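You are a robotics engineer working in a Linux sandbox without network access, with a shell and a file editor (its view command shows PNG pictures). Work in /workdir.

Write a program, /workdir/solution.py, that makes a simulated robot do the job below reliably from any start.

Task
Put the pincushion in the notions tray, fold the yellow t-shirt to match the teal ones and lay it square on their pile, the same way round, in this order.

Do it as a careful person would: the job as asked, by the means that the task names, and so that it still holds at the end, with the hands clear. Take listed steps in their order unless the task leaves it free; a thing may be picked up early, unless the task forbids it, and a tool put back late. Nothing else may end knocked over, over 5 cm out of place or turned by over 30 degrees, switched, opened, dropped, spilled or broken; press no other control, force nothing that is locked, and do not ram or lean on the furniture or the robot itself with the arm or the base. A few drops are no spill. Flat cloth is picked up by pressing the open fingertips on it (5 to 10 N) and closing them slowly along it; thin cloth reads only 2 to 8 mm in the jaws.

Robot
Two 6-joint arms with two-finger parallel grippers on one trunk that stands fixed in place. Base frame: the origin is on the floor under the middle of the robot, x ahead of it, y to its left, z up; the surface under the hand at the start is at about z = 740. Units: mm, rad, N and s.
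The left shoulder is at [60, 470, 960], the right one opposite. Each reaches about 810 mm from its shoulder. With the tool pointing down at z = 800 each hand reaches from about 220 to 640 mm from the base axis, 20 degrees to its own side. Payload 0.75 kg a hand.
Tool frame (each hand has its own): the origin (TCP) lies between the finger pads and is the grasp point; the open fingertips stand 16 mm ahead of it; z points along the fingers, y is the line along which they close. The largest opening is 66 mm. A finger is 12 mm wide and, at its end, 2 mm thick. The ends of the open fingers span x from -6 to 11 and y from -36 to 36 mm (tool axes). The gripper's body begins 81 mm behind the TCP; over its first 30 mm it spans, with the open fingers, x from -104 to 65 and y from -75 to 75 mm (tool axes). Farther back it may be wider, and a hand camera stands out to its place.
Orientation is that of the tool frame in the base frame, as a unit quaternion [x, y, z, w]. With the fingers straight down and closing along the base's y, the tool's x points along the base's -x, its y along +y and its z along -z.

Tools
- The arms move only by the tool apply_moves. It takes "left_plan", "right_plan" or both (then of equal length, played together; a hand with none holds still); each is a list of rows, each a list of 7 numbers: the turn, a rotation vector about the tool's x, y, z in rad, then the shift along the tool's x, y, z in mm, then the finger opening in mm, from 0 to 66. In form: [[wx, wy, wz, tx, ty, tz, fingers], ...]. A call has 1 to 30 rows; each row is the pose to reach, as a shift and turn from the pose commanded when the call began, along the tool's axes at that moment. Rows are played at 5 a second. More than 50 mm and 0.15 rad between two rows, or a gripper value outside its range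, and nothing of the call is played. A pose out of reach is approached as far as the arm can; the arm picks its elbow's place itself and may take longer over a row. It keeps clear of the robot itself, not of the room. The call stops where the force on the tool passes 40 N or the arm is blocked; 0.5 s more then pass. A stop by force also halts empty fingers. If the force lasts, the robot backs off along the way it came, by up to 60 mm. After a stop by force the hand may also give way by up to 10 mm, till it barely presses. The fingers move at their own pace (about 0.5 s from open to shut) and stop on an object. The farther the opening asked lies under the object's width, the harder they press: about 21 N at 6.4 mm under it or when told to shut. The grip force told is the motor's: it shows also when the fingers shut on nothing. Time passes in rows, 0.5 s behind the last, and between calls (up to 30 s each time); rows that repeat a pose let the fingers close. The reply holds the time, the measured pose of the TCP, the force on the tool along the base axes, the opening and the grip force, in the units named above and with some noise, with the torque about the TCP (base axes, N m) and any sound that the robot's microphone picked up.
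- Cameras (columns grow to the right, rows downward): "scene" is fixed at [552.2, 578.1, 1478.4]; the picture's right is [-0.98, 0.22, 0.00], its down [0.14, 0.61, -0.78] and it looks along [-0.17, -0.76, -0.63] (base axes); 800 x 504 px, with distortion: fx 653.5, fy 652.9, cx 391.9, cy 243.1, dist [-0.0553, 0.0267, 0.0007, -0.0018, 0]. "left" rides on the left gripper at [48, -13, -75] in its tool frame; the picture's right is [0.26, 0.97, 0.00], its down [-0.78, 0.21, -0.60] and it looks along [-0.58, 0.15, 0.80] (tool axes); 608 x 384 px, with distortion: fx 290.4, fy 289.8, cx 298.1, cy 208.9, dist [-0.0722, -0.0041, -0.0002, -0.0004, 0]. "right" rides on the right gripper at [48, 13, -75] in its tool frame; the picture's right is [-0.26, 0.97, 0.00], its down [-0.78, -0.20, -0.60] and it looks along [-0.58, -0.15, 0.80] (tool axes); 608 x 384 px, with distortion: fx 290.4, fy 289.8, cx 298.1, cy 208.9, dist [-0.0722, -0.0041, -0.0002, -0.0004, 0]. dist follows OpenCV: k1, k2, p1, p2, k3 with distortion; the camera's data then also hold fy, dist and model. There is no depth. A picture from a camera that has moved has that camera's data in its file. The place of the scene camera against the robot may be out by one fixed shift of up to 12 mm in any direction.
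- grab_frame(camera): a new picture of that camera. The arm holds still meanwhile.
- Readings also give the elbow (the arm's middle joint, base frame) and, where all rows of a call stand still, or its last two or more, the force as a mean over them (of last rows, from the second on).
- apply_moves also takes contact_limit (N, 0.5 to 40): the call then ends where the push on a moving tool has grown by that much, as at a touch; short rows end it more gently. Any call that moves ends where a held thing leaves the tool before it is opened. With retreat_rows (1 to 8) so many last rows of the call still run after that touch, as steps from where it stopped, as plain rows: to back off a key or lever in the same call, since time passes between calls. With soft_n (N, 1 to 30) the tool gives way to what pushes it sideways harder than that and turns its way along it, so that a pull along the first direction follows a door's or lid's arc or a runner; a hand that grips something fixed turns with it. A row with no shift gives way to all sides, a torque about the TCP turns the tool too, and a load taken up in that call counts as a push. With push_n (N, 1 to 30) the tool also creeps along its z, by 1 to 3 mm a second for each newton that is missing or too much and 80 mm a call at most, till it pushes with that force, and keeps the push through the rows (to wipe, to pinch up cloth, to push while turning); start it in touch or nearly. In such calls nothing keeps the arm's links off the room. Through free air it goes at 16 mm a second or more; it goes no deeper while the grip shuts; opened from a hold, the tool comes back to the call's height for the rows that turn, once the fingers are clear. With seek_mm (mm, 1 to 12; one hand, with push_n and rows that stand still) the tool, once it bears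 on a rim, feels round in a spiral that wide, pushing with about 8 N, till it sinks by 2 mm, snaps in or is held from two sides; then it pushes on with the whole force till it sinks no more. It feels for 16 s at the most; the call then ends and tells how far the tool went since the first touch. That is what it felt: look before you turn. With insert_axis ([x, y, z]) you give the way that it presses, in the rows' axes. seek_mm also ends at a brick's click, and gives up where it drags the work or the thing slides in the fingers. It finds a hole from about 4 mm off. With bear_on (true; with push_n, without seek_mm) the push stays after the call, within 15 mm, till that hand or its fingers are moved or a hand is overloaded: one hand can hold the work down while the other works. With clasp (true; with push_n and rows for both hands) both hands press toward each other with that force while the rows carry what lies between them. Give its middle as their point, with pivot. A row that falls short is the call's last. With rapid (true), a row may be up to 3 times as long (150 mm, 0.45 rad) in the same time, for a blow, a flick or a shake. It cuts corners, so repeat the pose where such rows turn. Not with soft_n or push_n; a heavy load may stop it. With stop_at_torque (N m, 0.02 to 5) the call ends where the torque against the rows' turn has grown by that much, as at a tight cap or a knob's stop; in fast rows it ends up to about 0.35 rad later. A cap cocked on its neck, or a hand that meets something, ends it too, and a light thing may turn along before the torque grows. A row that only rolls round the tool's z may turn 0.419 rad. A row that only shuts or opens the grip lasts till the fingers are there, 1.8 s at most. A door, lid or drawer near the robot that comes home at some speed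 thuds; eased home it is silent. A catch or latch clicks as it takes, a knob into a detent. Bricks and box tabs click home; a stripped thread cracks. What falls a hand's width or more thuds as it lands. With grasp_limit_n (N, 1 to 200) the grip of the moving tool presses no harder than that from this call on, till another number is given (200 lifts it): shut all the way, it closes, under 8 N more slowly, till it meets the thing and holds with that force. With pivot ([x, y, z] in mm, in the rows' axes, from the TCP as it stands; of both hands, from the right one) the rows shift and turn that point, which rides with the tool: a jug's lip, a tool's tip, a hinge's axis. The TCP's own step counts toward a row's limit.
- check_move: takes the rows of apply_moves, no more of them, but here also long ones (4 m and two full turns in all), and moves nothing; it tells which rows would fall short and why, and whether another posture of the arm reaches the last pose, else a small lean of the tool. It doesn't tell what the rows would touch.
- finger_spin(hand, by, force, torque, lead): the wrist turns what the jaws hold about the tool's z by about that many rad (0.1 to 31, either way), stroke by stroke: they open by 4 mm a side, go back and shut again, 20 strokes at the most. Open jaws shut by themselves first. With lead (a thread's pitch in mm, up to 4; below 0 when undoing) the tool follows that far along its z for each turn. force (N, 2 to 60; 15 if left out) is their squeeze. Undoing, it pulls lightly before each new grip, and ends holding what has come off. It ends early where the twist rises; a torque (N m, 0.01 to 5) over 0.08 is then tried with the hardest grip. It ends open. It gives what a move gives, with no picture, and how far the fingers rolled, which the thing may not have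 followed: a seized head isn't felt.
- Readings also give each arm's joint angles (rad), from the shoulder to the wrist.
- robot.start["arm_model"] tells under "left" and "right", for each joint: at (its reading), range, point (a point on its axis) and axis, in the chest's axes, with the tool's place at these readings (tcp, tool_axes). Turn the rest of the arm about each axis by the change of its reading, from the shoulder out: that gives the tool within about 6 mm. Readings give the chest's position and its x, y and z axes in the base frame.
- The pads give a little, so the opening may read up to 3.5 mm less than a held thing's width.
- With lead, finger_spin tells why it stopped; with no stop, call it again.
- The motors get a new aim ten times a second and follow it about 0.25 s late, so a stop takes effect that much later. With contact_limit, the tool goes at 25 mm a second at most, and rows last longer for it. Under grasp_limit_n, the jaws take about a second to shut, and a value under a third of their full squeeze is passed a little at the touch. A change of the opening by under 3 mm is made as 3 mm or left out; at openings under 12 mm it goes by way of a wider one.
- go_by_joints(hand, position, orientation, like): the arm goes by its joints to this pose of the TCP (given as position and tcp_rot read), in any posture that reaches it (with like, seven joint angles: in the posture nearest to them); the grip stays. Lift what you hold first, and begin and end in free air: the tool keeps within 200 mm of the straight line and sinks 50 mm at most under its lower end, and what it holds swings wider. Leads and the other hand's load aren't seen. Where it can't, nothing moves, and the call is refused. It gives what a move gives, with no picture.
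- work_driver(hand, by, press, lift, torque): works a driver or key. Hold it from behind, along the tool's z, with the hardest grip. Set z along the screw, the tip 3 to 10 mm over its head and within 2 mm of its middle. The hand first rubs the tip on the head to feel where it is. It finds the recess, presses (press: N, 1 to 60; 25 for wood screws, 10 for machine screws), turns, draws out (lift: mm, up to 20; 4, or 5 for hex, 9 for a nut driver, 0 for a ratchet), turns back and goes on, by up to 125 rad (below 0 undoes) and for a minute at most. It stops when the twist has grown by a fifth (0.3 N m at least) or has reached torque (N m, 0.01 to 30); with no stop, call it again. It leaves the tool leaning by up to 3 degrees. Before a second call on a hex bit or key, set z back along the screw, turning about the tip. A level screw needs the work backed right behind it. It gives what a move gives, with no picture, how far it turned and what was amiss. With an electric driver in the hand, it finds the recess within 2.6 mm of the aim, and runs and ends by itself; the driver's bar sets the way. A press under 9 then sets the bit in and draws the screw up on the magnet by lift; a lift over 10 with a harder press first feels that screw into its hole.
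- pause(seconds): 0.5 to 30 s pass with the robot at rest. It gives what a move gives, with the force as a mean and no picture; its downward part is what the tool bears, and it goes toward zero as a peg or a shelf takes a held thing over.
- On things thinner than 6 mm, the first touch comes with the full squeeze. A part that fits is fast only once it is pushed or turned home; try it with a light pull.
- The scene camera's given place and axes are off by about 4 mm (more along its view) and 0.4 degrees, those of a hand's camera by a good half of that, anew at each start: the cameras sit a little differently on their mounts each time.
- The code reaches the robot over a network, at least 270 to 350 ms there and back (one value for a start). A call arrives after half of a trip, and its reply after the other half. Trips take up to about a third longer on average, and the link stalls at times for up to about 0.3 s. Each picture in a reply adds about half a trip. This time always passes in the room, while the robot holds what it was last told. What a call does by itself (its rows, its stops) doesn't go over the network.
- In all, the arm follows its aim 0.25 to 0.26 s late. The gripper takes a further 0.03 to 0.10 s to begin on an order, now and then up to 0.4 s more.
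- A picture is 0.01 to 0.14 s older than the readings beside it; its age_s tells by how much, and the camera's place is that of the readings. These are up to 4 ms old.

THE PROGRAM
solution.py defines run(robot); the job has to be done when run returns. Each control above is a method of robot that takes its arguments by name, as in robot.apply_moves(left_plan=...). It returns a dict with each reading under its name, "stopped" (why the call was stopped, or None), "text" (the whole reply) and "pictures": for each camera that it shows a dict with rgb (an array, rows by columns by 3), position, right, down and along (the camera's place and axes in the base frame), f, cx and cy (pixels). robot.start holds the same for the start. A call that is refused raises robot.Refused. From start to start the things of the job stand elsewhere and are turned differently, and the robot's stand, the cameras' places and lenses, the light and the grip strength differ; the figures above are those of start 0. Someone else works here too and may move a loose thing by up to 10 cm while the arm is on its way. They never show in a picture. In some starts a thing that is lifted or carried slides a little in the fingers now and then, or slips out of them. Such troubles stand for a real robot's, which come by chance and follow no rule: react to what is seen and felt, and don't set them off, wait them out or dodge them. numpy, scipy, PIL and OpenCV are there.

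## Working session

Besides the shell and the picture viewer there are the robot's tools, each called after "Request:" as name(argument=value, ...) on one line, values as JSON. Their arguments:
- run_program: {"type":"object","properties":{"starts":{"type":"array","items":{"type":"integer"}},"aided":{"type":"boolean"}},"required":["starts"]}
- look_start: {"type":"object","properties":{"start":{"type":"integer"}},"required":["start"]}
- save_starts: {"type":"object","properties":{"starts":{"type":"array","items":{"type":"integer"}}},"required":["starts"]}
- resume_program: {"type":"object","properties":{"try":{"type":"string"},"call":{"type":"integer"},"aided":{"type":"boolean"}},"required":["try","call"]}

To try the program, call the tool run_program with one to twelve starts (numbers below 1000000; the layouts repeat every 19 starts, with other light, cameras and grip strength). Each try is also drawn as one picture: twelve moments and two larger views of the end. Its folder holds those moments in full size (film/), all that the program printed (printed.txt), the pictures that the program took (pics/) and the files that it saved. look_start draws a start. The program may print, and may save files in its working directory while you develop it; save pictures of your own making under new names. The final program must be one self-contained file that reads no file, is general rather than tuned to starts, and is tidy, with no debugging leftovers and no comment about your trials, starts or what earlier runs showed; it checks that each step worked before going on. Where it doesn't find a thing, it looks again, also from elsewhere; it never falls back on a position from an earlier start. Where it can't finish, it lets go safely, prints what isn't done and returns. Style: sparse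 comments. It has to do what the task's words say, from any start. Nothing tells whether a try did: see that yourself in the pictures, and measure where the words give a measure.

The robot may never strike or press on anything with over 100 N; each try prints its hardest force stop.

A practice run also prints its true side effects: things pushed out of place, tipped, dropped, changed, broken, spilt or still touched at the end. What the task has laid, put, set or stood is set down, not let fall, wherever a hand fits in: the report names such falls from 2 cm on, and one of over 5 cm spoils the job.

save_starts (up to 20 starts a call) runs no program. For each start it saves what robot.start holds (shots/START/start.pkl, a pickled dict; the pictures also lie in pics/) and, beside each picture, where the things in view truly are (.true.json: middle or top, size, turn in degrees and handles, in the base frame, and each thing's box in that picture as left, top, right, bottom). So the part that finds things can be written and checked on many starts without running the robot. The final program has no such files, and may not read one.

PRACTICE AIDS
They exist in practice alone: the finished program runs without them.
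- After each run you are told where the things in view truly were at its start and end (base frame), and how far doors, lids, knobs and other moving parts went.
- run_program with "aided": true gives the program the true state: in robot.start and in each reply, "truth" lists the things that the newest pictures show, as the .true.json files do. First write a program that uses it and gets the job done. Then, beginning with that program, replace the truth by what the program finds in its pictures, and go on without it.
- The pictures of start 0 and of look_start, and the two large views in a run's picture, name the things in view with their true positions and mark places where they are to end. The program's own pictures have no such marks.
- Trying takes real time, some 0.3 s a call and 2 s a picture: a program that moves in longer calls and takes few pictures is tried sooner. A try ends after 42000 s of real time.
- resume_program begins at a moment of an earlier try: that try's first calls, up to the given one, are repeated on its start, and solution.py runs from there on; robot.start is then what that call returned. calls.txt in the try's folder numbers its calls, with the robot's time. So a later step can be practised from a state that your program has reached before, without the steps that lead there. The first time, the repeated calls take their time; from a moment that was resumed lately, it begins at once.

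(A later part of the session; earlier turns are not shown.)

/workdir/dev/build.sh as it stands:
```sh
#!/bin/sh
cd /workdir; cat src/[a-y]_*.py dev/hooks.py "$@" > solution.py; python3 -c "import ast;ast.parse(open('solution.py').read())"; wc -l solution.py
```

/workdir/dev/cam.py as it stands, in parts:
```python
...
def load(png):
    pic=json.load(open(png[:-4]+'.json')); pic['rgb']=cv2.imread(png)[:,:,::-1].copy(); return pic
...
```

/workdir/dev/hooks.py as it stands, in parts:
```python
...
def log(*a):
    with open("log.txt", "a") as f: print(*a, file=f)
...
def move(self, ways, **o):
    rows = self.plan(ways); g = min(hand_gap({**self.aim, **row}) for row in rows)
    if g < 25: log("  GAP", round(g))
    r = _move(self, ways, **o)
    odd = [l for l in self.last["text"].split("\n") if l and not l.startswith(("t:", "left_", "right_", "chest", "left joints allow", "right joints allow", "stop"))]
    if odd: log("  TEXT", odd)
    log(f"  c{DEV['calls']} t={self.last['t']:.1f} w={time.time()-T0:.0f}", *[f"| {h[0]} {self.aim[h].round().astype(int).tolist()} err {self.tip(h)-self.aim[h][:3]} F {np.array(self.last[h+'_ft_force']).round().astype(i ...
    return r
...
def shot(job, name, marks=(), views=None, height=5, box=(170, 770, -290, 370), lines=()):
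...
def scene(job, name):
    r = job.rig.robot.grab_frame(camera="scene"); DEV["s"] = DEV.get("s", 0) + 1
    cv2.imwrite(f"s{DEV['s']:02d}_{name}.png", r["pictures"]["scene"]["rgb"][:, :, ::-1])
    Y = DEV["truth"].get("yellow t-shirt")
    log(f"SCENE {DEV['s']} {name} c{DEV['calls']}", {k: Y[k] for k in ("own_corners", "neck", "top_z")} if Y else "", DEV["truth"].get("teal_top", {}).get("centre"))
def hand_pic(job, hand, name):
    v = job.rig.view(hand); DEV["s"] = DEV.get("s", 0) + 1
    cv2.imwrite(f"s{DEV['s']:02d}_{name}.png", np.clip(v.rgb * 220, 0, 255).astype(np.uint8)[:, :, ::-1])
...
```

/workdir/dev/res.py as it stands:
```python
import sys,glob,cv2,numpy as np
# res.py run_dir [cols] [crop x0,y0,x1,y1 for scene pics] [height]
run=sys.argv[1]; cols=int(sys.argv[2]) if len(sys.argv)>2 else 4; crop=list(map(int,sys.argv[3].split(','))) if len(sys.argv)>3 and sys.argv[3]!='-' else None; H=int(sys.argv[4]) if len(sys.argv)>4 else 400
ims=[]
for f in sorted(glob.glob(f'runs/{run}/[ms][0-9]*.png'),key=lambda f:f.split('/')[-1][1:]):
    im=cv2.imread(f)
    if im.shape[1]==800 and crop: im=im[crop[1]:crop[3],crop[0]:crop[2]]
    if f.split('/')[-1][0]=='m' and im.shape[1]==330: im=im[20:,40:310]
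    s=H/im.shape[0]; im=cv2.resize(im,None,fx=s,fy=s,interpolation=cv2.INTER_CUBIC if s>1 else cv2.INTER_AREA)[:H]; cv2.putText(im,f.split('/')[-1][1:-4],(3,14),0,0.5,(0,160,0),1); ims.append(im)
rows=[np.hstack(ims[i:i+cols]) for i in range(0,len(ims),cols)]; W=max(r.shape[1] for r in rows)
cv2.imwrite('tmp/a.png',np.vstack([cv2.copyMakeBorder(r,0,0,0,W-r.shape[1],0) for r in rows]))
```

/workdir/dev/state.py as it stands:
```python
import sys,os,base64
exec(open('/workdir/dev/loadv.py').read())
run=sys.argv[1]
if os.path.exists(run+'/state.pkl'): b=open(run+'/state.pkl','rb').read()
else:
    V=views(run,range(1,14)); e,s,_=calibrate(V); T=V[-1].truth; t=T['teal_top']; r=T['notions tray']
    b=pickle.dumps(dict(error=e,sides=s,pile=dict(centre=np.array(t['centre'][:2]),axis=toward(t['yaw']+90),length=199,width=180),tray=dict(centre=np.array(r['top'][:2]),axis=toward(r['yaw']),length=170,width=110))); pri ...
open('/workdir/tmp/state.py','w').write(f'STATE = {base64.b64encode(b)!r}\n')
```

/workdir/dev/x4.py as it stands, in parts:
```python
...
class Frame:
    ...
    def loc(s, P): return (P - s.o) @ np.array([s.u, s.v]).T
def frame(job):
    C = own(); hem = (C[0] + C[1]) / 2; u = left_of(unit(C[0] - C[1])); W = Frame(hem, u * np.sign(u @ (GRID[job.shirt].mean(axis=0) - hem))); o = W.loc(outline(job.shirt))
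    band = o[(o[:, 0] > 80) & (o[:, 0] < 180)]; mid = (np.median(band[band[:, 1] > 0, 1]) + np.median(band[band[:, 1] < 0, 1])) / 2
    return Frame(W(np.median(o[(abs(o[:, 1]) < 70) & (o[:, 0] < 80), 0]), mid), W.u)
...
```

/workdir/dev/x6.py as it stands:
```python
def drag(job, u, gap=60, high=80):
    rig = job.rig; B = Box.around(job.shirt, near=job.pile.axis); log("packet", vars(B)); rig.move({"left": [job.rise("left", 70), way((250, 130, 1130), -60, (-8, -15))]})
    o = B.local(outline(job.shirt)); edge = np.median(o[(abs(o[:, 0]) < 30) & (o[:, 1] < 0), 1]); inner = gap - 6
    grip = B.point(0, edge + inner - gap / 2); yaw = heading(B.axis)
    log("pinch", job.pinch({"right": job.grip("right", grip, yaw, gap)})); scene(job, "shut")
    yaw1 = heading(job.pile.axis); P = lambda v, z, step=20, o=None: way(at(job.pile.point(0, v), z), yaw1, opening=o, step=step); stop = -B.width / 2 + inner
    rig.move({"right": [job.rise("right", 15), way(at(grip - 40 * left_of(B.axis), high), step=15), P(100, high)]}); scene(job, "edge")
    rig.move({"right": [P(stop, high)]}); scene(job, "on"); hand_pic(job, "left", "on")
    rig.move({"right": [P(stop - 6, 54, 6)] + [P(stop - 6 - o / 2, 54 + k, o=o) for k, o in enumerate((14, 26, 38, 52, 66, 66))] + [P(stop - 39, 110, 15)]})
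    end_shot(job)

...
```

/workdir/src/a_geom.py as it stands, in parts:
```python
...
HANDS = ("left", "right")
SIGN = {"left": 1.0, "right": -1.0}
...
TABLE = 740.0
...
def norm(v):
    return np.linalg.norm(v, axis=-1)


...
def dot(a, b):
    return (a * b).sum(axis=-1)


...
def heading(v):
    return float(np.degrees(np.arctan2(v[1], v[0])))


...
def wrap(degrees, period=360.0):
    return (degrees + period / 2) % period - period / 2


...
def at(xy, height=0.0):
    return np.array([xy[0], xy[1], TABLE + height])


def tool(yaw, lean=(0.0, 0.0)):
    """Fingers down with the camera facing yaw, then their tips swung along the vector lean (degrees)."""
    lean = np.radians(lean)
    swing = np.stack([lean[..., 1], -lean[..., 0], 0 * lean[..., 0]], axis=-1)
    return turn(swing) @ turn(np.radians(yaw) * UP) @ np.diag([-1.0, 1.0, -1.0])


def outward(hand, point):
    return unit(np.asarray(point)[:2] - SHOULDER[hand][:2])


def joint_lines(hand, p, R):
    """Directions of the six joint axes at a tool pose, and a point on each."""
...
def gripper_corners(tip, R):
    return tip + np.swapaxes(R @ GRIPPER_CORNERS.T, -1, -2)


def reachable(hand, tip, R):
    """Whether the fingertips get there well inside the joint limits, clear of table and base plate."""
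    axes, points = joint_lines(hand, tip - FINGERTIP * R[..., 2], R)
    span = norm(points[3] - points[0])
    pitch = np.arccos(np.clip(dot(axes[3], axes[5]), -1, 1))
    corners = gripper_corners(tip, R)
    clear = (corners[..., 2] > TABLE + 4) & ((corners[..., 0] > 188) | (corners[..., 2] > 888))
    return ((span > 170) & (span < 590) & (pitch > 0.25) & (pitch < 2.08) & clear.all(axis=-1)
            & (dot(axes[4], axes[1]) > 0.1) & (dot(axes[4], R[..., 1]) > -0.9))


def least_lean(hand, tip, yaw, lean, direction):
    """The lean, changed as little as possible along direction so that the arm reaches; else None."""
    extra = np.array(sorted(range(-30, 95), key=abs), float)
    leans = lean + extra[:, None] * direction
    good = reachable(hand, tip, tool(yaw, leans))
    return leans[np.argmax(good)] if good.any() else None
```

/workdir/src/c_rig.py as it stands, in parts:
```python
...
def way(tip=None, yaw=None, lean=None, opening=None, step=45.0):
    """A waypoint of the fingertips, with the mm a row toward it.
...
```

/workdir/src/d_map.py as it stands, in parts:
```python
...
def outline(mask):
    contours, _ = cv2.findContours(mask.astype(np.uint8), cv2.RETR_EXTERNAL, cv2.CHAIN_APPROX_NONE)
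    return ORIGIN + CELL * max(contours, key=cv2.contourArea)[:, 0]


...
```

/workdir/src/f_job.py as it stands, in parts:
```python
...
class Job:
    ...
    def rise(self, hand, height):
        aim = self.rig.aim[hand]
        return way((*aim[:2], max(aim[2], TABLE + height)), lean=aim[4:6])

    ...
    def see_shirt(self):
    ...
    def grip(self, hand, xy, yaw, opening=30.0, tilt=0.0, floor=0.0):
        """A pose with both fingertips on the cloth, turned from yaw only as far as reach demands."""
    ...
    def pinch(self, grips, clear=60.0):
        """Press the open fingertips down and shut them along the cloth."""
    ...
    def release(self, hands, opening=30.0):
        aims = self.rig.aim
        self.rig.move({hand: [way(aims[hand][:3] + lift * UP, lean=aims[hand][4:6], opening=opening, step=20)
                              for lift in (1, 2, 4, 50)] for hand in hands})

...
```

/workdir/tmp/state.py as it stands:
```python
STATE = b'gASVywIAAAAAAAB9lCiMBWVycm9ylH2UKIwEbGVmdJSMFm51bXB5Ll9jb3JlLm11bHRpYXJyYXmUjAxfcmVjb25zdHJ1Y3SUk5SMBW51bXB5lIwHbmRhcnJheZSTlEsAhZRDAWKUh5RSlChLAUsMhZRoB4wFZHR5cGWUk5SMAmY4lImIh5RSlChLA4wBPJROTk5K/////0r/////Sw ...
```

View /workdir/tmp/a.png

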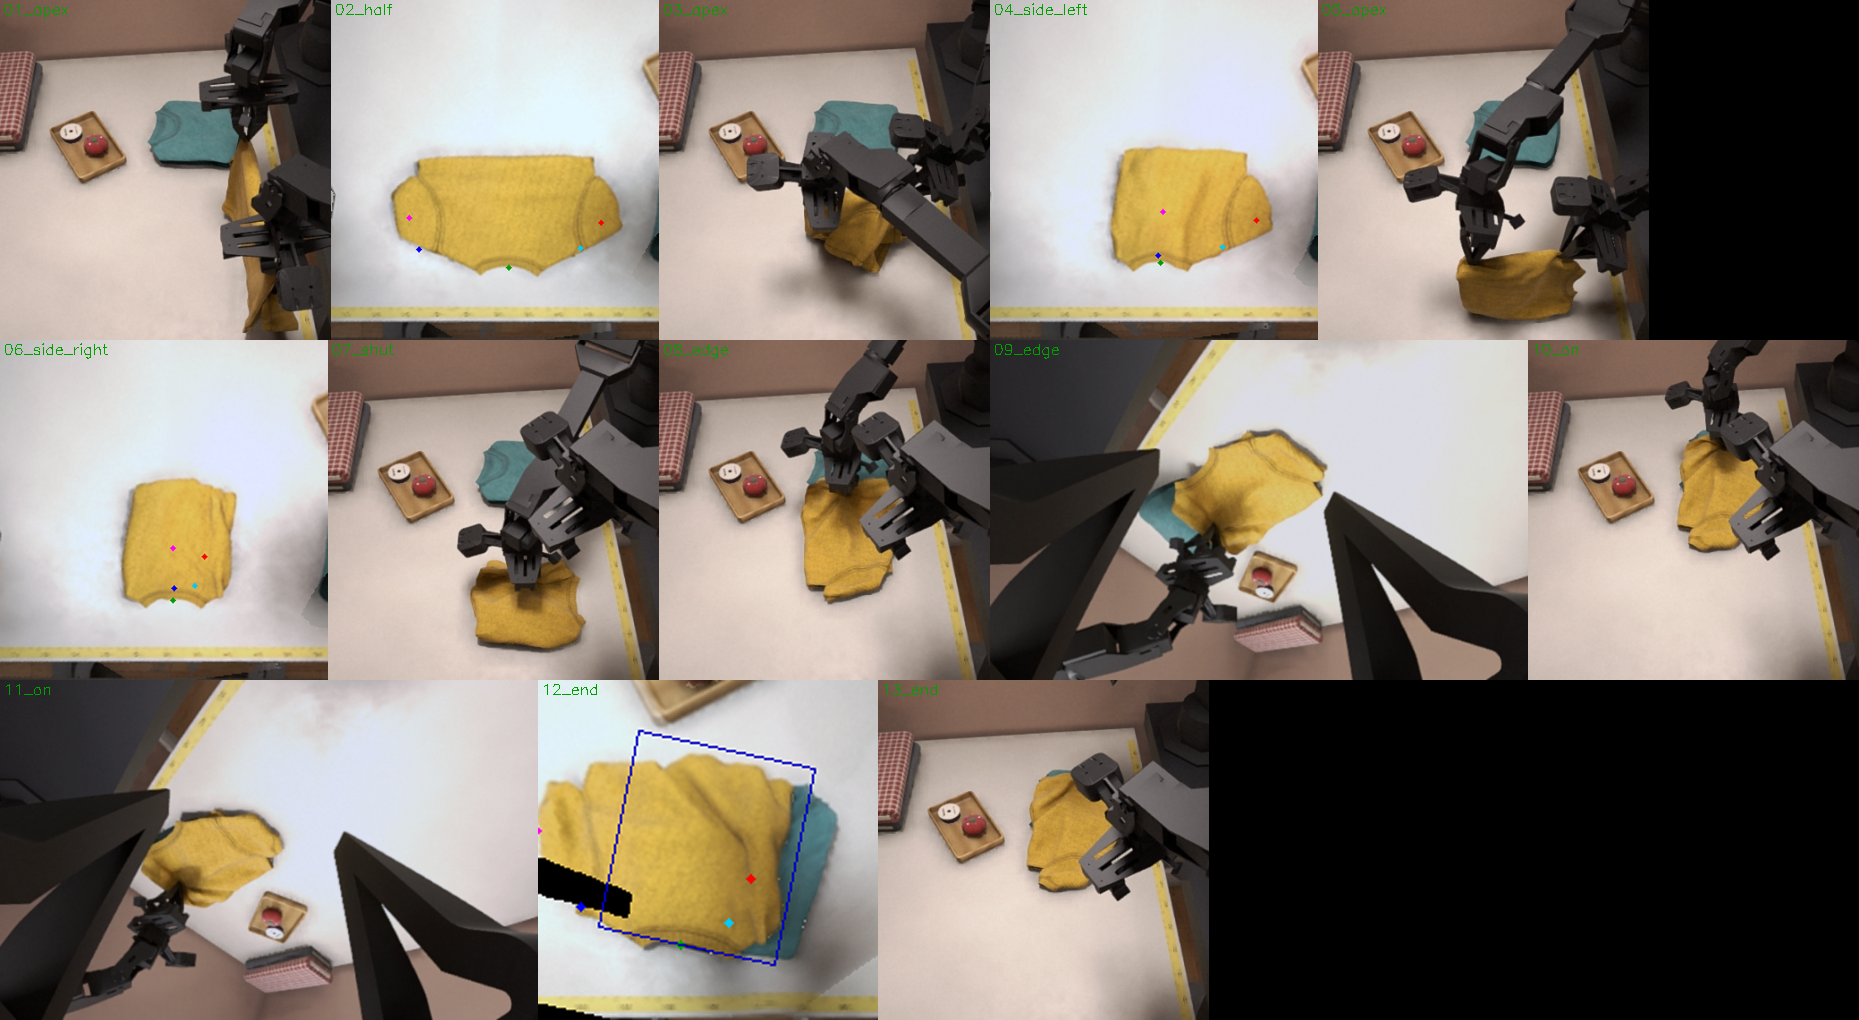

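```bash
cd /workdir && grep "^  c" runs/013_start14/log.txt | tail -8 | cut -c1-170; python3 - <<'E'
s=open('dev/hooks.py').read()
s=s.replace("""for k in ("own_corners", "neck", "top_z")} if Y else "")""","""for k in ("own_corners", "neck", "top_z")} if Y else "", DEV["truth"].get("teal_top", {}).get("centre"))""")
open('dev/hooks.py','w').write(s)
s=open('dev/x6.py').read()
s=s.replace("high=68","high=80").replace("way((300, 60, 1050), -60, (-5, -15))","way((250, 130, 1130), -60, (-8, -15))").replace('; hand_pic(job, "left", "edge")','')
s=s.replace("P(stop - 6, 47, 6)] + [P(stop - 6 - o / 2, 47 + k, o=o)","P(stop - 6, 54, 6)] + [P(stop - 6 - o / 2, 54 + k, o=o)")
s+='''
def zlay2(job):
    rig = job.rig; W = frame(job); o = W.loc(outline(job.shirt)); L = o[:, 0].max(); band = o[abs(o[:, 0] - L + 50) < 15, 1]
    V = {"left": band.max() - 13, "right": band.min() + 13}; U = {k: o[abs(o[:, 1] - V[k]) < 4, 0].max() for k in HANDS}; log("strip", L, V, U)
    log("pinch", job.pinch({k: job.grip(k, W(U[k] - 12, V[k]), heading(SIGN[k] * W.v), 40) for k in HANDS}))
    hang = np.mean(list(U.values())) - 32; mid = W(L, (V["left"] + V["right"]) / 2)[1]; gap = V["left"] - V["right"] + 4
    P = lambda k, x, z, lean=0, step=30: way(at((x, mid + SIGN[k] * gap / 2), z), lean=(lean, 0), step=step); x0 = W(L, 0)[0]
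    rig.move({k: [job.rise(k, 15), P(k, x0 + 60, 130), P(k, x0 + 150, 300), P(k, x0 + 90, hang + 25), P(k, 320, hang + 25), way(), way()] for k in HANDS}); scene(job, "hang")
    top = 190 - 55
    rig.move({k: [P(k, 325, hang - 5), P(k, 330 + hang - top - 15, top + 15)] for k in HANDS}); scene(job, "hemlaid")
    fold = 330 + hang - top - 15
    rig.move({k: [P(k, fold - 50, top - 5, 10), P(k, fold - 105, top - 50, 25), P(k, fold - top, 24, 35, 20)] for k in HANDS}); scene(job, "laid")
    rig.move({k: [way(opening=30), way(), P(k, fold - top - 25, 60, 35)] for k in HANDS})
    job.see_shirt(); shot(job, "packet"); return W
'''
open('dev/x6.py','w').write(s)
E
echo 'def experiment(job, L):
    restore(job); job.see_shirt(); W = zlay2(job); drag(job, W.u)' > tmp/e.py; dev/build.sh tmp/state.py dev/x4.py dev/x6.py tmp/e.py
```

```text
  c33 t=290.7 w=725 | l [300, 60, 1050, -60, -5, -15, 66] err [-0.4 -0.  -1.2] F [ 0 -1  2] op 66.0 
  c34 t=294.3 w=736 | r [390, -66, 762, -4, 0, 0, 60] err [-0.1 -0.1  0.8] F [1 1 2] op 60.0 
  c35 t=298.1 w=842 | r [387, -69, 732, -4, 0, 0, 0] err [ 3.9 12.3 16.5] F [-4 -4 11] op 7.2 
  c37 t=302.3 w=925 | r [396, -228, 808, -12, 0, 0, 0] err [ 0.1 -0.7 -0.4] F [ 6  5 -3] op 6.8 
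  c40 t=305.9 w=1006 | r [368, -360, 808, -12, 0, 0, 0] err [ 0.9 -0.  -1. ] F [ 5  3 -3] op 6.8 
  c43 t=310.9 w=1108 | r [360, -398, 850, -12, 0, 0, 66] err [ 1.1 -1.6 -0.5] F [-1  1 -5] op 66.0 
  c44 t=313.1 w=1110 | r [285, -326, 1040, 0, -12, 0, 66] err [-0.9 -1.6  0.6] F [ 1 -1 -3] op 66.0 
  c46 t=316.4 w=1113 | r [317, -395, 1040, 50, -8, -9, 66] err [0.1 0.3 3.4] F [-2  0  0] op 66.0 
969 solution.py
```

Request:
resume_program(try="009_start14", call=127, aided=true)

```text
start 14: the program ran to its end; ended at 335 s after 35 calls; force stops 0; side effects: none; picture: runs/014_start14/film.png
truly, at the start (base frame, mm): pincushion middle [427.0, 165.0, 756.0], turned -106.0 degrees; notions tray top [609.0, -320.0, 745.0], turned -62.0 degrees; yellow t-shirt middle [494.0, -9.0, 770.0], its own corners (two of the hem, then the upper outer ends) [[439.0, -27.0, 741.0], [449.0, 36.0, 741.0], [471.0, 86.0, 741.0], [539.0, -24.0, 741.0]], the middle of its top edge [479.0, 42.0, 772.0], 22% lying open; folded teal t-shirt middle [375.0, -326.0, 770.0], turned -102.0 degrees; folded teal t-shirt middle [366.0, -332.0, 750.0], turned -104.0 degrees
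truly, at the end (base frame, mm): pincushion middle [589.0, -311.0, 761.0], turned 177.0 degrees; notions tray top [609.0, -320.0, 745.0], turned -62.0 degrees; yellow t-shirt middle [431.0, 1.0, 757.0], its own corners (two of the hem, then the upper outer ends) [[318.0, 71.0, 742.0], [319.0, -65.0, 747.0], [495.0, -110.0, 741.0], [489.0, 111.0, 749.0]], the middle of its top edge [403.0, -20.0, 752.0], 36% lying open; folded teal t-shirt middle [375.0, -326.0, 770.0], turned -102.0 degrees; folded teal t-shirt middle [366.0, -332.0, 750.0], turned -104.0 degrees; notions tray middle [609.0, -320.0, 751.0], turned -62.0 degrees; binding reel middle [645.0, -357.0, 753.0], turned -77.0 degrees
wall 395 t 333.8
```

```bash
cd /workdir && python3 dev/res.py 014_start14 5 150,20,520,400 340 && cut -c1-220 runs/014_start14/log.txt | grep -v "^  c" | head -40
```

```text
strip 386.0657128233159 {'left': np.float64(41.60912720776659), 'right': np.float64(-94.78478040756852)} {'left': np.float64(375.59512006948705), 'right': np.float64(365.7228469015913)}
  GAP -10
  GAP -9
pinch True
  GAP -7
SCENE 1 hang c9 {'own_corners': [[314.0, 90.0, 747.0], [327.0, -55.0, 750.0], [320.0, -143.0, 965.0], [339.0, 121.0, 971.0]], 'neck': [314.0, -6.0, 1124.0], 'top_z': 1131.0} [375.0, -326.0, 770.0]
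  GAP -7
SCENE 2 hemlaid c11 {'own_corners': [[318.0, 71.0, 742.0], [319.0, -65.0, 747.0], [496.0, -113.0, 746.0], [496.0, 108.0, 755.0]], 'neck': [513.0, -6.0, 910.0], 'top_z': 916.0} [375.0, -326.0, 770.0]
  GAP -13
  TEXT ['right hand out of reach, approached as far as the arm can: row 10 (row 10: joint 6 at its end (1 is at the shoulder); short by 4.0 mm and 0.07 rad)']
SCENE 3 laid c13 {'own_corners': [[318.0, 71.0, 742.0], [319.0, -66.0, 747.0], [496.0, -110.0, 741.0], [488.0, 111.0, 750.0]], 'neck': [413.0, -8.0, 853.0], 'top_z': 855.0} [375.0, -326.0, 770.0]
  GAP 13
  TEXT ['right hand out of reach, approached as far as the arm can: row 1 (row 1: joint 6 at its end (1 is at the shoulder); short by 14.0 mm and 0.122 rad)']
  GAP 16
  TEXT ['right hand out of reach, approached as far as the arm can: row 1 (row 1: joint 6 at its end (1 is at the shoulder); short by 12.0 mm and 0.105 rad)']
SHOT 4 packet c19 v4 {'own_corners': [[318.0, 71.0, 742.0], [319.0, -65.0, 747.0], [495.0, -110.0, 741.0], [489.0, 111.0, 749.0]], 'neck': [403.0, -20.0, 752.0], 'lies_open': 0.35, 'top_z': 794.0, 'corners': [[511.0, -10
packet {'centre': array([417.8,  -2.6]), 'axis': array([1. , 0.2]), 'length': 227.4469451904297, 'width': 234.05108642578125}
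  GAP 24
  TEXT ['right hand out of reach, approached as far as the arm can: row 18 (row 18: joint 4 at its end (1 is at the shoulder); short by 3.0 mm and 0.14 rad)']
  TEXT ['right hand out of reach, approached as far as the arm can: row 8 (row 8: joint 4 at its end (1 is at the shoulder); short by 5.0 mm and 0.052 rad)']
pinch False
SCENE 5 shut c24 {'own_corners': [[318.0, 71.0, 742.0], [319.0, -65.0, 747.0], [495.0, -110.0, 741.0], [489.0, 111.0, 749.0]], 'neck': [403.0, -20.0, 752.0], 'top_z': 791.0} [375.0, -326.0, 770.0]
  TEXT ['right hand out of reach, approached as far as the arm can: row 3 (row 3: joint 4 at its end (1 is at the shoulder); short by 7.0 mm and 0.052 rad)']
SCENE 6 edge c26 {'own_corners': [[318.0, 71.0, 742.0], [319.0, -65.0, 747.0], [495.0, -110.0, 741.0], [489.0, 111.0, 749.0]], 'neck': [403.0, -20.0, 752.0], 'top_z': 793.0} [375.0, -326.0, 770.0]
  TEXT ['right hand out of reach, approached as far as the arm can: row 8 (row 8: joint 4 at its end (1 is at the shoulder); short by 20.0 mm and 0.052 rad)']
SCENE 7 on c28 {'own_corners': [[318.0, 71.0, 742.0], [319.0, -65.0, 747.0], [495.0, -110.0, 741.0], [489.0, 111.0, 749.0]], 'neck': [403.0, -20.0, 752.0], 'top_z': 793.0} [375.0, -326.0, 770.0]
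  TEXT ['right hand out of reach, approached as far as the arm can: row 17 (row 17: joint 4 at its end (1 is at the shoulder); short by 6.0 mm and 0.052 rad)']
  TEXT ['right hand out of reach, approached as far as the arm can: row 3 (row 3: joint 4 at its end (1 is at the shoulder); short by 20.0 mm and 0.07 rad)']
  TEXT ['right hand out of reach, approached as far as the arm can: row 6 (row 6: joint 4 at its end (1 is at the shoulder); short by 11.0 mm and 0.07 rad)']
SHOT 9 end c34 v7 {'own_corners': [[318.0, 71.0, 742.0], [319.0, -65.0, 747.0], [495.0, -110.0, 741.0], [489.0, 111.0, 749.0]], 'neck': [403.0, -20.0, 752.0], 'lies_open': 0.36, 'top_z': 793.0, 'corners': [[511.0, -107.0
SCENE 10 end c35 {'own_corners': [[318.0, 71.0, 742.0], [319.0, -65.0, 747.0], [495.0, -110.0, 741.0], [489.0, 111.0, 749.0]], 'neck': [403.0, -20.0, 752.0], 'top_z': 793.0} [375.0, -326.0, 770.0]
```

View /workdir/tmp/a.png

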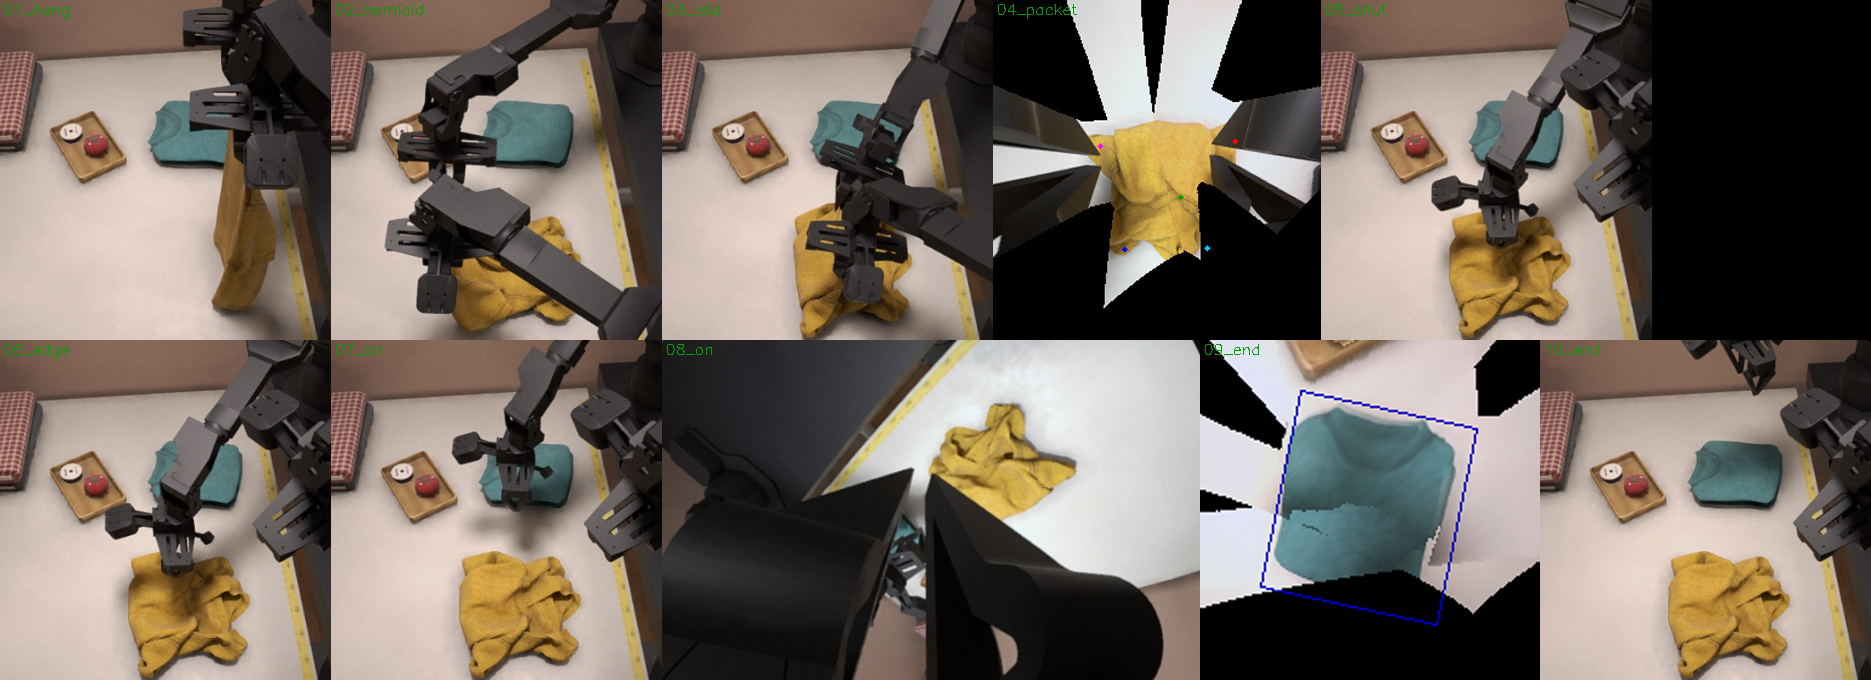

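```bash
cd /workdir && python3 - <<'E'
import pickle,numpy as np
s=pickle.load(open('shots/0/start.pkl','rb'))
for h in ('left','right'):
    m=s['arm_model'][h]
    for k,v in m.items():
        if isinstance(v,list) and isinstance(v[0],dict):
            for j in v: print(h,j)
        else: print(h,k,v)
E
grep -n "^  c" runs/014_start14/log.txt | sed -n 2,8p | cut -c1-220; cat dev/fake.py | head -60
```

```text
left at [1.10218, 0.59655, 0.0, 0.76393, 0.0014, 1.80624, 1.09676]
left range [[-3.05433, 3.05433], [-1.81514, 1.22173], [0.0, 0.0], [0.03491, 3.10669], [-3.05433, 3.05433], [-1.8326, 2.19911], [-3.05433, 3.05433]]
left point [[60.0, 470.0, -48.0], [60.0, 470.0, 0.0], [60.0, 470.0, 0.0], [158.4, 275.7, 214.7], [246.7, 101.2, 256.5], [290.9, 13.9, 277.3], [289.5, 16.2, 172.6]]
left axis [[0.0, 0.0, -1.0], [0.8922, 0.4516, 0.0], [0.0, 0.0, 0.0], [0.8922, 0.4516, 0.0], [-0.4417, 0.8726, -0.2087], [0.8924, 0.4513, -0.0014], [0.0126, -0.0218, 0.9997]]
left slides [False, False, False, False, False, False, False]
left tcp [288.4, 18.2, 77.7]
left tool_axes [[-0.9999, 0.0049, 0.0119], [0.0051, 0.9998, 0.0217], [-0.0118, 0.0218, -0.9997]]
right at [0.55222, 0.06597, 0.0, 1.66051, 0.00052, 1.43623, 0.54856]
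right range [[-3.05433, 3.05433], [-1.81514, 1.22173], [0.0, 0.0], [0.03491, 3.10669], [-3.05433, 3.05433], [-1.8326, 2.19911], [-3.05433, 3.05433]]
right point [[60.0, -470.0, -48.0], [60.0, -470.0, 0.0], [60.0, -470.0, 0.0], [127.4, -428.5, 295.4], [295.6, -324.8, 264.4], [379.8, -273.0, 248.9], [377.8, -274.1, 144.2]]
right axis [[0.0, 0.0, 1.0], [-0.5246, 0.8514, 0.0], [0.0, 0.0, 0.0], [-0.5246, 0.8514, 0.0], [0.8411, 0.5182, -0.1551], [-0.5245, 0.8514, 0.0006], [-0.0183, -0.0106, -0.9998]]
right slides [False, False, False, False, False, False, False]
right tcp [376.2, -275.1, 49.2]
right tool_axes [[-0.9998, -0.0027, 0.0176], [-0.0029, 0.9999, -0.0106], [-0.0175, -0.0106, -0.9998]]
4:  c6 t=273.2 w=16 | l [292, 60, 762, 86, 0, 0, 40] err [-0.4  1.1 -1.3] F [ 1 -2  3] op 40.0 | r [292, -77, 762, -94, 0, 0, 40] err [ 0.2 -0.3  0.6] F [0 2 2] op 39.6 
6:  c7 t=277.1 w=102 | l [290, 63, 732, 86, 0, 0, 0] err [ 6.1 -4.8  9.4] F [-2  6  7] op 8.0 | r [290, -80, 732, -94, 0, 0, 0] err [ 9.3  6.2 12.7] F [-1 -4 10] op 8.0 
9:  c8 t=282.1 w=169 | l [320, 64, 1104, 86, 2, -3, 0] err [ 0.1 -1.5  3.3] F [ 1 -3 -2] op 2.4 | r [320, -76, 1104, -94, 1, 2, 0] err [ 0.1 -0.2  0.5] F [5 8 4] op 2.4 
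12:  c10 t=285.9 w=209 | l [519, 64, 890, 86, 8, -7, 0] err [1.1 0.7 0.3] F [-11   8  -3] op 2.4 | r [519, -76, 890, -94, 7, 6, 0] err [-0.2  0.9  0.7] F [-12  -9  -2] op 2.4 
16:  c12 t=289.8 w=265 | l [426, 63, 836, 86, 18, 3, 0] err [0. 0. 0.] F [ 7 -9 -2] op 2.4 | r [429, -76, 838, -94, 31, 11, 0] err [0. 0. 0.] F [ 5  7 -3] op 2.4 right hand out of reach, approached as far as the arm can
20:  c14 t=292.1 w=303 | l [428, 63, 846, 86, 19, 3, 7] err [0. 0. 0.] F [ 0  0 -4] op 6.8 | r [429, -75, 841, -94, 31, 12, 7] err [0. 0. 0.] F [ 5  7 -2] op 7.2 right hand out of reach, approached as far as the arm can
23:  c15 t=293.3 w=313 | l [430, 60, 861, 86, 20, 2, 7] err [0. 0. 0.] F [ 1  0 -3] op 6.8 | r [428, -73, 844, -93, 31, 13, 7] err [0. 0. 0.] F [ 5  6 -2] op 7.2 right hand out of reach, approached as far as the arm can
"""kinematic stand-in: checks row limits, draws flat things"""
import sys,os,pickle,numpy as np,cv2
from scipy.spatial.transform import Rotation as Rot
sys.path.insert(0,'/workdir/dev'); os.chdir('/workdir'); import layouts, calib1
class Fake:
    class Refused(Exception): pass
    def __init__(s,n,shape):
        s.start=pickle.load(open(f'/workdir/shots/{n}/start.pkl','rb')); s.T=layouts.things(n); s.T.update({k:v for k,v in layouts.things(n+19).items() if k not in s.T})
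        s.p={};s.R={};s.g={};s.m={}; s.t=0; s.shape=shape; s.hold=None; s.rays={}
        for h in('left','right'):
            s.p[h]=np.array(s.start[h+'_position']);s.R[h]=Rot.from_quat(s.start[h+'_tcp_rot']).as_matrix();s.g[h]=66; c=s.start['pictures'][h]
            s.m[h]=s.R[h].T@(c['position']-s.p[h]),s.R[h].T@np.array([c['right'],c['down'],c['along']]).T
            uv=np.stack(np.meshgrid(np.arange(608),np.arange(384)),-1).reshape(-1,2); s.rays[h]=calib1.rays(dict(c,right=np.eye(3)[0],down=np.eye(3)[1],along=np.eye(3)[2]),uv).reshape(384,608,3)
        tr=s.T['notions tray']['top']; s.near=tr[0]-375; s.left=np.clip(tr[1]+670,255,385); s.pin=np.array(s.T['pincushion']['centre'][:2]); s.start['truth']=s.truth()
    def truth(s):
        s.T['yellow t-shirt']['own_corners']=[[*s.poly()[i],741] for i in s.shape[1]]
        return list(s.T.values())
    def poly(s): return np.array(s.shape[0],float)+[s.near,0]
    def reply(s):
        r={'stopped':None,'text':'','t':s.t}
        for h in s.p: r.update({h+'_position':s.p[h].tolist(),h+'_tcp_rot':Rot.from_matrix(s.R[h]).as_quat().tolist(),h+'_opening':max(s.g[h],50 if s.hold==h else 3),h+'_ft_force':[0,0,0],h+'_joint angles':[0]*7})
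        return r
    def go_by_joints(s,hand,position,orientation,like): s.p[hand]=np.array(position);s.R[hand]=Rot.from_quat(orientation).as_matrix(); s.t+=3; return s.reply()
    def pause(s,seconds): s.t+=seconds; return s.reply()
    def apply_moves(s,**k):
        ns={len(v) for n,v in k.items() if n.endswith('_plan')}; assert len(ns)==1 and 1<=min(ns)<=30; s.t+=.85+.2*min(ns); f=3 if k.get('rapid') else 1
        for h in s.p:
            if h+'_plan' not in k: continue
            P=np.array(k[h+'_plan']); assert np.isfinite(P).all(); Q=np.vstack([np.zeros(7),P]); assert np.linalg.norm(np.diff(Q[:,3:6],axis=0),axis=1).max()<=50*f
            r=Rot.from_rotvec(Q[:,:3]); assert (r[:-1].inv()*r[1:]).magnitude().max()<=.15*f; assert P[:,6].min()>=0 and P[:,6].max()<=66
            s.p[h]=s.p[h]+s.R[h]@P[-1,3:6]; s.R[h]=s.R[h]@r[-1].as_matrix(); s.g[h]=P[-1,6]
            if s.g[h]<50 and s.p[h][2]<775 and np.linalg.norm(s.p[h][:2]-s.pin)<12: s.hold=h
            if s.hold==h: s.pin=s.p[h][:2].copy(); s.hold=h if s.g[h]<55 else None
        return s.reply()
    def grab_frame(s,camera):
        s.t+=.4; c=dict(s.start['pictures'][camera])
        if camera!='scene':
            h=camera; o=s.p[h]+s.R[h]@s.m[h][0]; A=s.R[h]@s.m[h][1]; c.update(position=o,right=A[:,0],down=A[:,1],along=A[:,2]); d=s.rays[h]@A.T
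            im=np.zeros((384,608,3),np.float32)+[120,90,80]
            def draw(poly,z,col):
                m=np.zeros((1500,1100),np.uint8); cv2.fillPoly(m,[np.int32((np.array(poly)+[0,900])*16)],255,shift=4); P=(o[:2]+d[...,:2]*(o[2]-z)/np.maximum(-d[...,2:],1e-3)+[0,900]).astype(np.float32)
                a=cv2.remap(m,P[...,0],P[...,1],1)[...,None]/255.; im[:]=im*(1-a)+a*col
            circ=lambda c,r:np.array(c[:2])+r*np.array([[np.cos(a),np.sin(a)] for a in np.arange(0,6.28,.2)])
            draw([[s.near,s.left],[s.near+663,s.left],[s.near+663,s.left-1000],[s.near,s.left-1000]],740,[220,220,220]); draw(s.poly(),743,[200,165,70])
            t=s.T['notions tray']; draw(layouts.box(t['top'],[170,110],t['yaw']),758,[190,160,112]); a=np.radians(t['yaw']); draw(circ(np.array(t['top'][:2])+48*np.array([np.cos(a),np.sin(a)]),24),758,[220,220,220])
            t=s.T['teal_top']; draw(layouts.box(t['centre'],t['size'],t['yaw']),776,[80,125,128]); a=np.radians(t['yaw']+90); draw(circ(np.array(t['centre'][:2])+60*np.array([np.cos(a),np.sin(a)]),15),776,[60,95,98])
            draw(circ(s.pin,26),758,[110,45,42]); im[cv2.imread(f'/workdir/tmp/mask_{h}.png',0)<90]=20; c['rgb']=cv2.GaussianBlur(im,(0,0),.8).astype(np.uint8)
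        return {'pictures':{camera:c},'truth':s.truth(),'stopped':None,'text':''}
T=np.array([[0,145],[230,145],[255,200],[340,225],[380,50],[365,0],[380,-50],[340,-225],[255,-200],[230,-145],[0,-145]])
SH={'N':(T+[30,50],[0,10,3,7]),'F':(T*[-1,1]+[410,30],[0,10,3,7])}
if __name__=='__main__':
    for n in map(int,sys.argv[2:]):
        os.chdir('/workdir'); r=Fake(n,SH[sys.argv[1]]); os.system(f'rm -rf tmp/fake; mkdir -p tmp/fake'); g={}; exec(compile(open('solution.py').read(),'/workdir/solution.py','exec'),g); os.chdir('tmp/fake'); print('start',n); g['run'](r)
```

```bash
cd /workdir && cat > tmp/q.py <<'E'
exec(open('src/a_geom.py').read())
def q(hand,tip,yaw,lean):
    R=tool(yaw,np.array(lean,float)); ax,pt=joint_lines(hand,np.array(tip,float)-16*R[:,2],R)
    q4=np.degrees(np.arctan2(dot(np.cross(ax[1],ax[4]),ax[3]),dot(ax[1],ax[4])))
    q5=np.degrees(np.arccos(dot(ax[3],ax[5]))); q6=np.degrees(np.arctan2(dot(np.cross(ax[4],R[:,1]),ax[5]),dot(ax[4],R[:,1])))
    return np.round([q4,q5,q6,norm(pt[3]-pt[0])])
print(q('right',(376,-275,993),0,(0,0)))
for l in [(0,0),(10,0),(20,0),(25,0),(31,11),(35,0),(-20,0),(-35,0),(31,25),(31,-10)]: print(l,q('right',(429,-76,838),-94,l),q('right',(620,-76,770),-90,l),q('left',(429,63,838),86,l))
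E
python3 tmp/q.py; tail -30 runs/014_start14/calls.txt | cut -c1-200 | head -14
```

```text
[  0.  81.  32. 447.]
(0, 0) [  0.  74. 141. 548.] [  0.  92. 125. 685.] [   0.   76. -134.  557.]
(10, 0) [ -9.  63. 147. 523.] [ -6.  84. 127. 655.] [   9.   65. -140.  533.]
(20, 0) [-20.  54. 157. 499.] [-13.  76. 131. 626.] [  20.   56. -150.  509.]
(25, 0) [-27.  50. 164. 488.] [-17.  72. 133. 612.] [  26.   52. -156.  498.]
(31, 11) [-36.  31. 176. 443.] [-16.  40. 138. 573.] [  37.   64. -162.  519.]
(35, 0) [ -43.   45. -180.  467.] [-30.  51. 146. 588.] [  42.   47. -171.  478.]
(-20, 0) [ 14. 103. 137. 598.] [ 11. 108. 124. 746.] [ -14.  112. -132.  607.]
(-35, 0) [ 25. 121. 141. 633.] [ 19. 119. 125. 789.] [ -25.  121. -134.  641.]
(31, 25) [ -40.   11. -180.  406.] [  8.  22. 118. 547.] [  39.   83. -157.  560.]
(31, -10) [-37.  60. 171. 505.] [-29.  75. 138. 622.] [  35.   34. -167.  456.]
133 273.2 s apply_moves
134 277.1 s apply_moves
135 282.1 s apply_moves
136 282.5 s grab_frame
137 285.9 s apply_moves
138 286.4 s grab_frame
139 289.8 s apply_moves
140 290.2 s grab_frame
141 292.1 s apply_moves
142 293.3 s apply_moves
143 294.4 s go_by_joints
144 298.4 s go_by_joints
145 298.8 s grab_frame
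146 299.4 s grab_frame
```

```bash
cd /workdir && python3 - <<'E'
s=open('src/a_geom.py').read()
old=s[s.index("    corners = gripper_corners(tip, R)\n    clear"):s.index("def least_lean")]
new='''    roll = np.degrees(np.arctan2(dot(np.cross(axes[4], R[..., 1]), axes[5]), dot(axes[4], R[..., 1])))
    upright = wrap(heading(outward(hand, tip)) - np.degrees(np.arctan2(-R[..., 1, 0], -R[..., 0, 0])))
    corners = gripper_corners(tip, R)
    clear = (corners[..., 2] > TABLE + 4) & ((corners[..., 0] > 188) | (corners[..., 2] > 888))
    return ((span > 170) & (span < 590) & (pitch > 0.25) & (pitch < 2.08) & clear.all(axis=-1)
            & (dot(axes[4], axes[1]) > 0.1) & (np.abs(upright + wrap(roll - upright)) < 165))


'''
open('src/a_geom.py','w').write(s.replace(old,new))
s=open('dev/x6.py').read()
s+='''
def half_inner(job, inner=50, Lt=197):
    rig = job.rig; W = frame(job); o = W.loc(outline(job.shirt))
    M = o[:, 0].max() - Lt; band = o[abs(o[:, 0] - M) < 15, 1]; mid = (band.max() + band.min()) / 2; V = {k: mid + SIGN[k] * inner for k in HANDS}; log("half", M, V, band.min(), band.max())
    lean = {k: -SIGN[k] * 24 * W.v for k in HANDS}
    log("pinch", job.pinch({k: way(at(W(M, V[k])), heading(SIGN[k] * W.v), lean[k], 40) for k in HANDS}))
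    P = lambda k, du, z, step=30: way(at(W(M + du, V[k] + 1 * SIGN[k]), z), lean=lean[k], step=step)
    rig.move({k: [job.rise(k, 12), P(k, 40, 120), P(k, 140, 195)] for k in HANDS}); scene(job, "apex")
    rig.move({k: [P(k, 150, 165), P(k, 30, 45), P(k, -10, 18)] for k in HANDS})
    job.release(HANDS, 40); job.see_shirt(); shot(job, "half"); scene(job, "half"); return W
'''
open('dev/x6.py','w').write(s)
E
echo 'def experiment(job, L):
    restore(job); job.see_shirt(); W = half_inner(job); drag(job, W.u)' > tmp/e.py; dev/build.sh tmp/state.py dev/x4.py dev/x6.py tmp/e.py
```

```text
981 solution.py
```

Request:
resume_program(try="009_start14", call=127, aided=true)

```text
start 14: the program ran to its end; ended at 322 s after 30 calls; force stops 0; side effects: none; picture: runs/015_start14/film.png
truly, at the start (base frame, mm): pincushion middle [427.0, 165.0, 756.0], turned -106.0 degrees; notions tray top [609.0, -320.0, 745.0], turned -62.0 degrees; yellow t-shirt middle [494.0, -9.0, 770.0], its own corners (two of the hem, then the upper outer ends) [[439.0, -27.0, 741.0], [449.0, 36.0, 741.0], [471.0, 86.0, 741.0], [539.0, -24.0, 741.0]], the middle of its top edge [479.0, 42.0, 772.0], 22% lying open; folded teal t-shirt middle [375.0, -326.0, 770.0], turned -102.0 degrees; folded teal t-shirt middle [366.0, -332.0, 750.0], turned -104.0 degrees
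truly, at the end (base frame, mm): pincushion middle [589.0, -311.0, 761.0], turned 177.0 degrees; notions tray top [609.0, -320.0, 745.0], turned -62.0 degrees; yellow t-shirt middle [376.0, -332.0, 793.0], its own corners (two of the hem, then the upper outer ends) [[339.0, -207.0, 761.0], [300.0, -382.0, 784.0], [323.0, -324.0, 784.0], [323.0, -280.0, 791.0]], the middle of its top edge [283.0, -326.0, 782.0], 31% lying open; folded teal t-shirt middle [375.0, -326.0, 770.0], turned -102.0 degrees; folded teal t-shirt middle [366.0, -332.0, 750.0], turned -104.0 degrees; notions tray middle [609.0, -320.0, 751.0], turned -62.0 degrees; binding reel middle [645.0, -357.0, 753.0], turned -77.0 degrees
wall 522 t 320.5
```

```bash
cd /workdir && python3 dev/res.py 015_start14 5 150,20,520,400 340 && cut -c1-220 runs/015_start14/log.txt | grep -v "^  c" | head -40
```

```text
half 189.16543275430467 {'left': np.float64(40.38949165095002), 'right': np.float64(-59.61050834904998)} -85.89625555551689 66.67523885741693
pinch True
SCENE 1 apex c9 {'own_corners': [[342.0, 108.0, 761.0], [328.0, -57.0, 749.0], [316.0, 14.0, 804.0], [327.0, 34.0, 792.0]], 'neck': [293.0, 5.0, 774.0], 'top_z': 949.0} [375.0, -326.0, 770.0]
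SHOT 2 half c14 v4 {'own_corners': [[368.0, 120.0, 741.0], [351.0, -85.0, 747.0], [342.0, 13.0, 758.0], [339.0, 27.0, 747.0]], 'neck': [310.0, -2.0, 742.0], 'lies_open': 0.3, 'top_z': 786.0, 'corners': [[476.0, -79.0, 75
SCENE 3 half c15 {'own_corners': [[368.0, 120.0, 741.0], [351.0, -85.0, 747.0], [342.0, 13.0, 758.0], [339.0, 27.0, 747.0]], 'neck': [310.0, -2.0, 742.0], 'top_z': 786.0} [375.0, -326.0, 770.0]
packet {'centre': array([396.,  10.]), 'axis': array([ 1., -0.]), 'length': 192.0, 'width': 224.0}
pinch True
SCENE 4 shut c19 {'own_corners': [[364.0, 112.0, 742.0], [356.0, -88.0, 750.0], [343.0, -1.0, 754.0], [339.0, 15.0, 747.0]], 'neck': [306.0, -19.0, 742.0], 'top_z': 787.0} [375.0, -326.0, 770.0]
SCENE 5 edge c21 {'own_corners': [[389.0, -75.0, 742.0], [336.0, -251.0, 786.0], [349.0, -190.0, 767.0], [346.0, -165.0, 748.0]], 'neck': [310.0, -190.0, 777.0], 'top_z': 855.0} [375.0, -326.0, 770.0]
SCENE 6 on c23 {'own_corners': [[340.0, -206.0, 760.0], [303.0, -376.0, 786.0], [324.0, -324.0, 786.0], [323.0, -279.0, 791.0]], 'neck': [283.0, -325.0, 791.0], 'top_z': 855.0} [375.0, -326.0, 770.0]
SHOT 8 end c29 v7 {'own_corners': [[339.0, -207.0, 761.0], [300.0, -382.0, 784.0], [323.0, -324.0, 784.0], [323.0, -280.0, 791.0]], 'neck': [283.0, -326.0, 782.0], 'lies_open': 0.31, 'top_z': 820.0, 'corners': [[477.0, -
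SCENE 9 end c30 {'own_corners': [[339.0, -207.0, 761.0], [300.0, -382.0, 784.0], [323.0, -324.0, 784.0], [323.0, -280.0, 791.0]], 'neck': [283.0, -326.0, 782.0], 'top_z': 820.0} [375.0, -326.0, 770.0]
```

View /workdir/tmp/a.png

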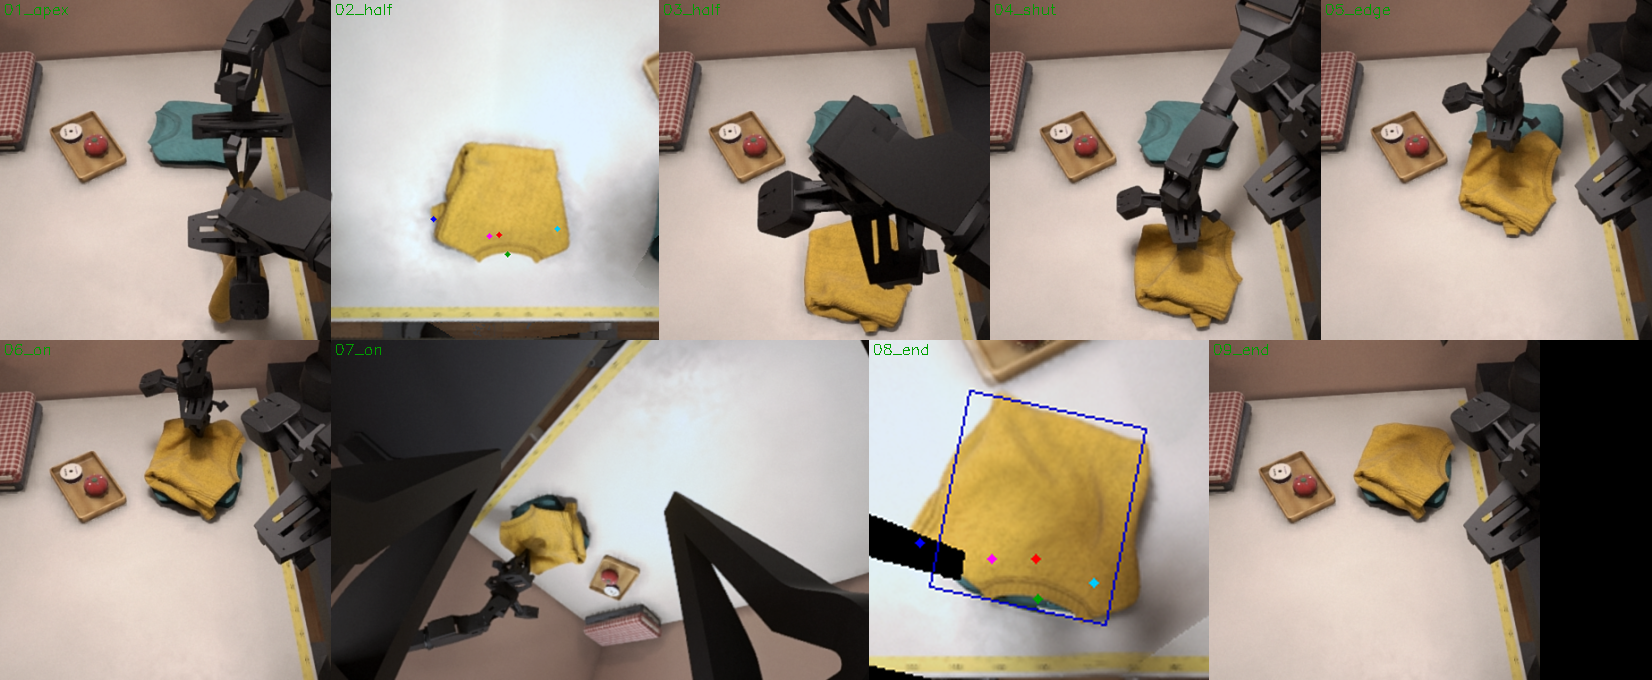

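```bash
cd /workdir && python3 - <<'E'
s=open('dev/x6.py').read()
s=s.replace("inner=50","inner=55").replace("""P(k, 40, 120), P(k, 140, 195)] for k in HANDS}); scene(job, "apex")
    rig.move({k: [P(k, 150, 165), P(k, 30, 45), P(k, -10, 18)] for k in HANDS})""","""P(k, 50, 75), P(k, 135, 118)] for k in HANDS}); scene(job, "apex")
    rig.move({k: [P(k, 10, 118)] for k in HANDS}); scene(job, "flip")
    rig.move({k: [P(k, -70, 50), P(k, -110, 20)] for k in HANDS})""").replace('shot(job, "half"); scene(job, "half")','shot(job, "half")').replace('; hand_pic(job, "left", "on")','').replace('; scene(job, "shut")','').replace('; scene(job, "edge")','').replace('; scene(job, "on")','')
open('dev/x6.py','w').write(s)
E
dev/build.sh tmp/state.py dev/x4.py dev/x6.py tmp/e.py
```

```text
982 solution.py
```

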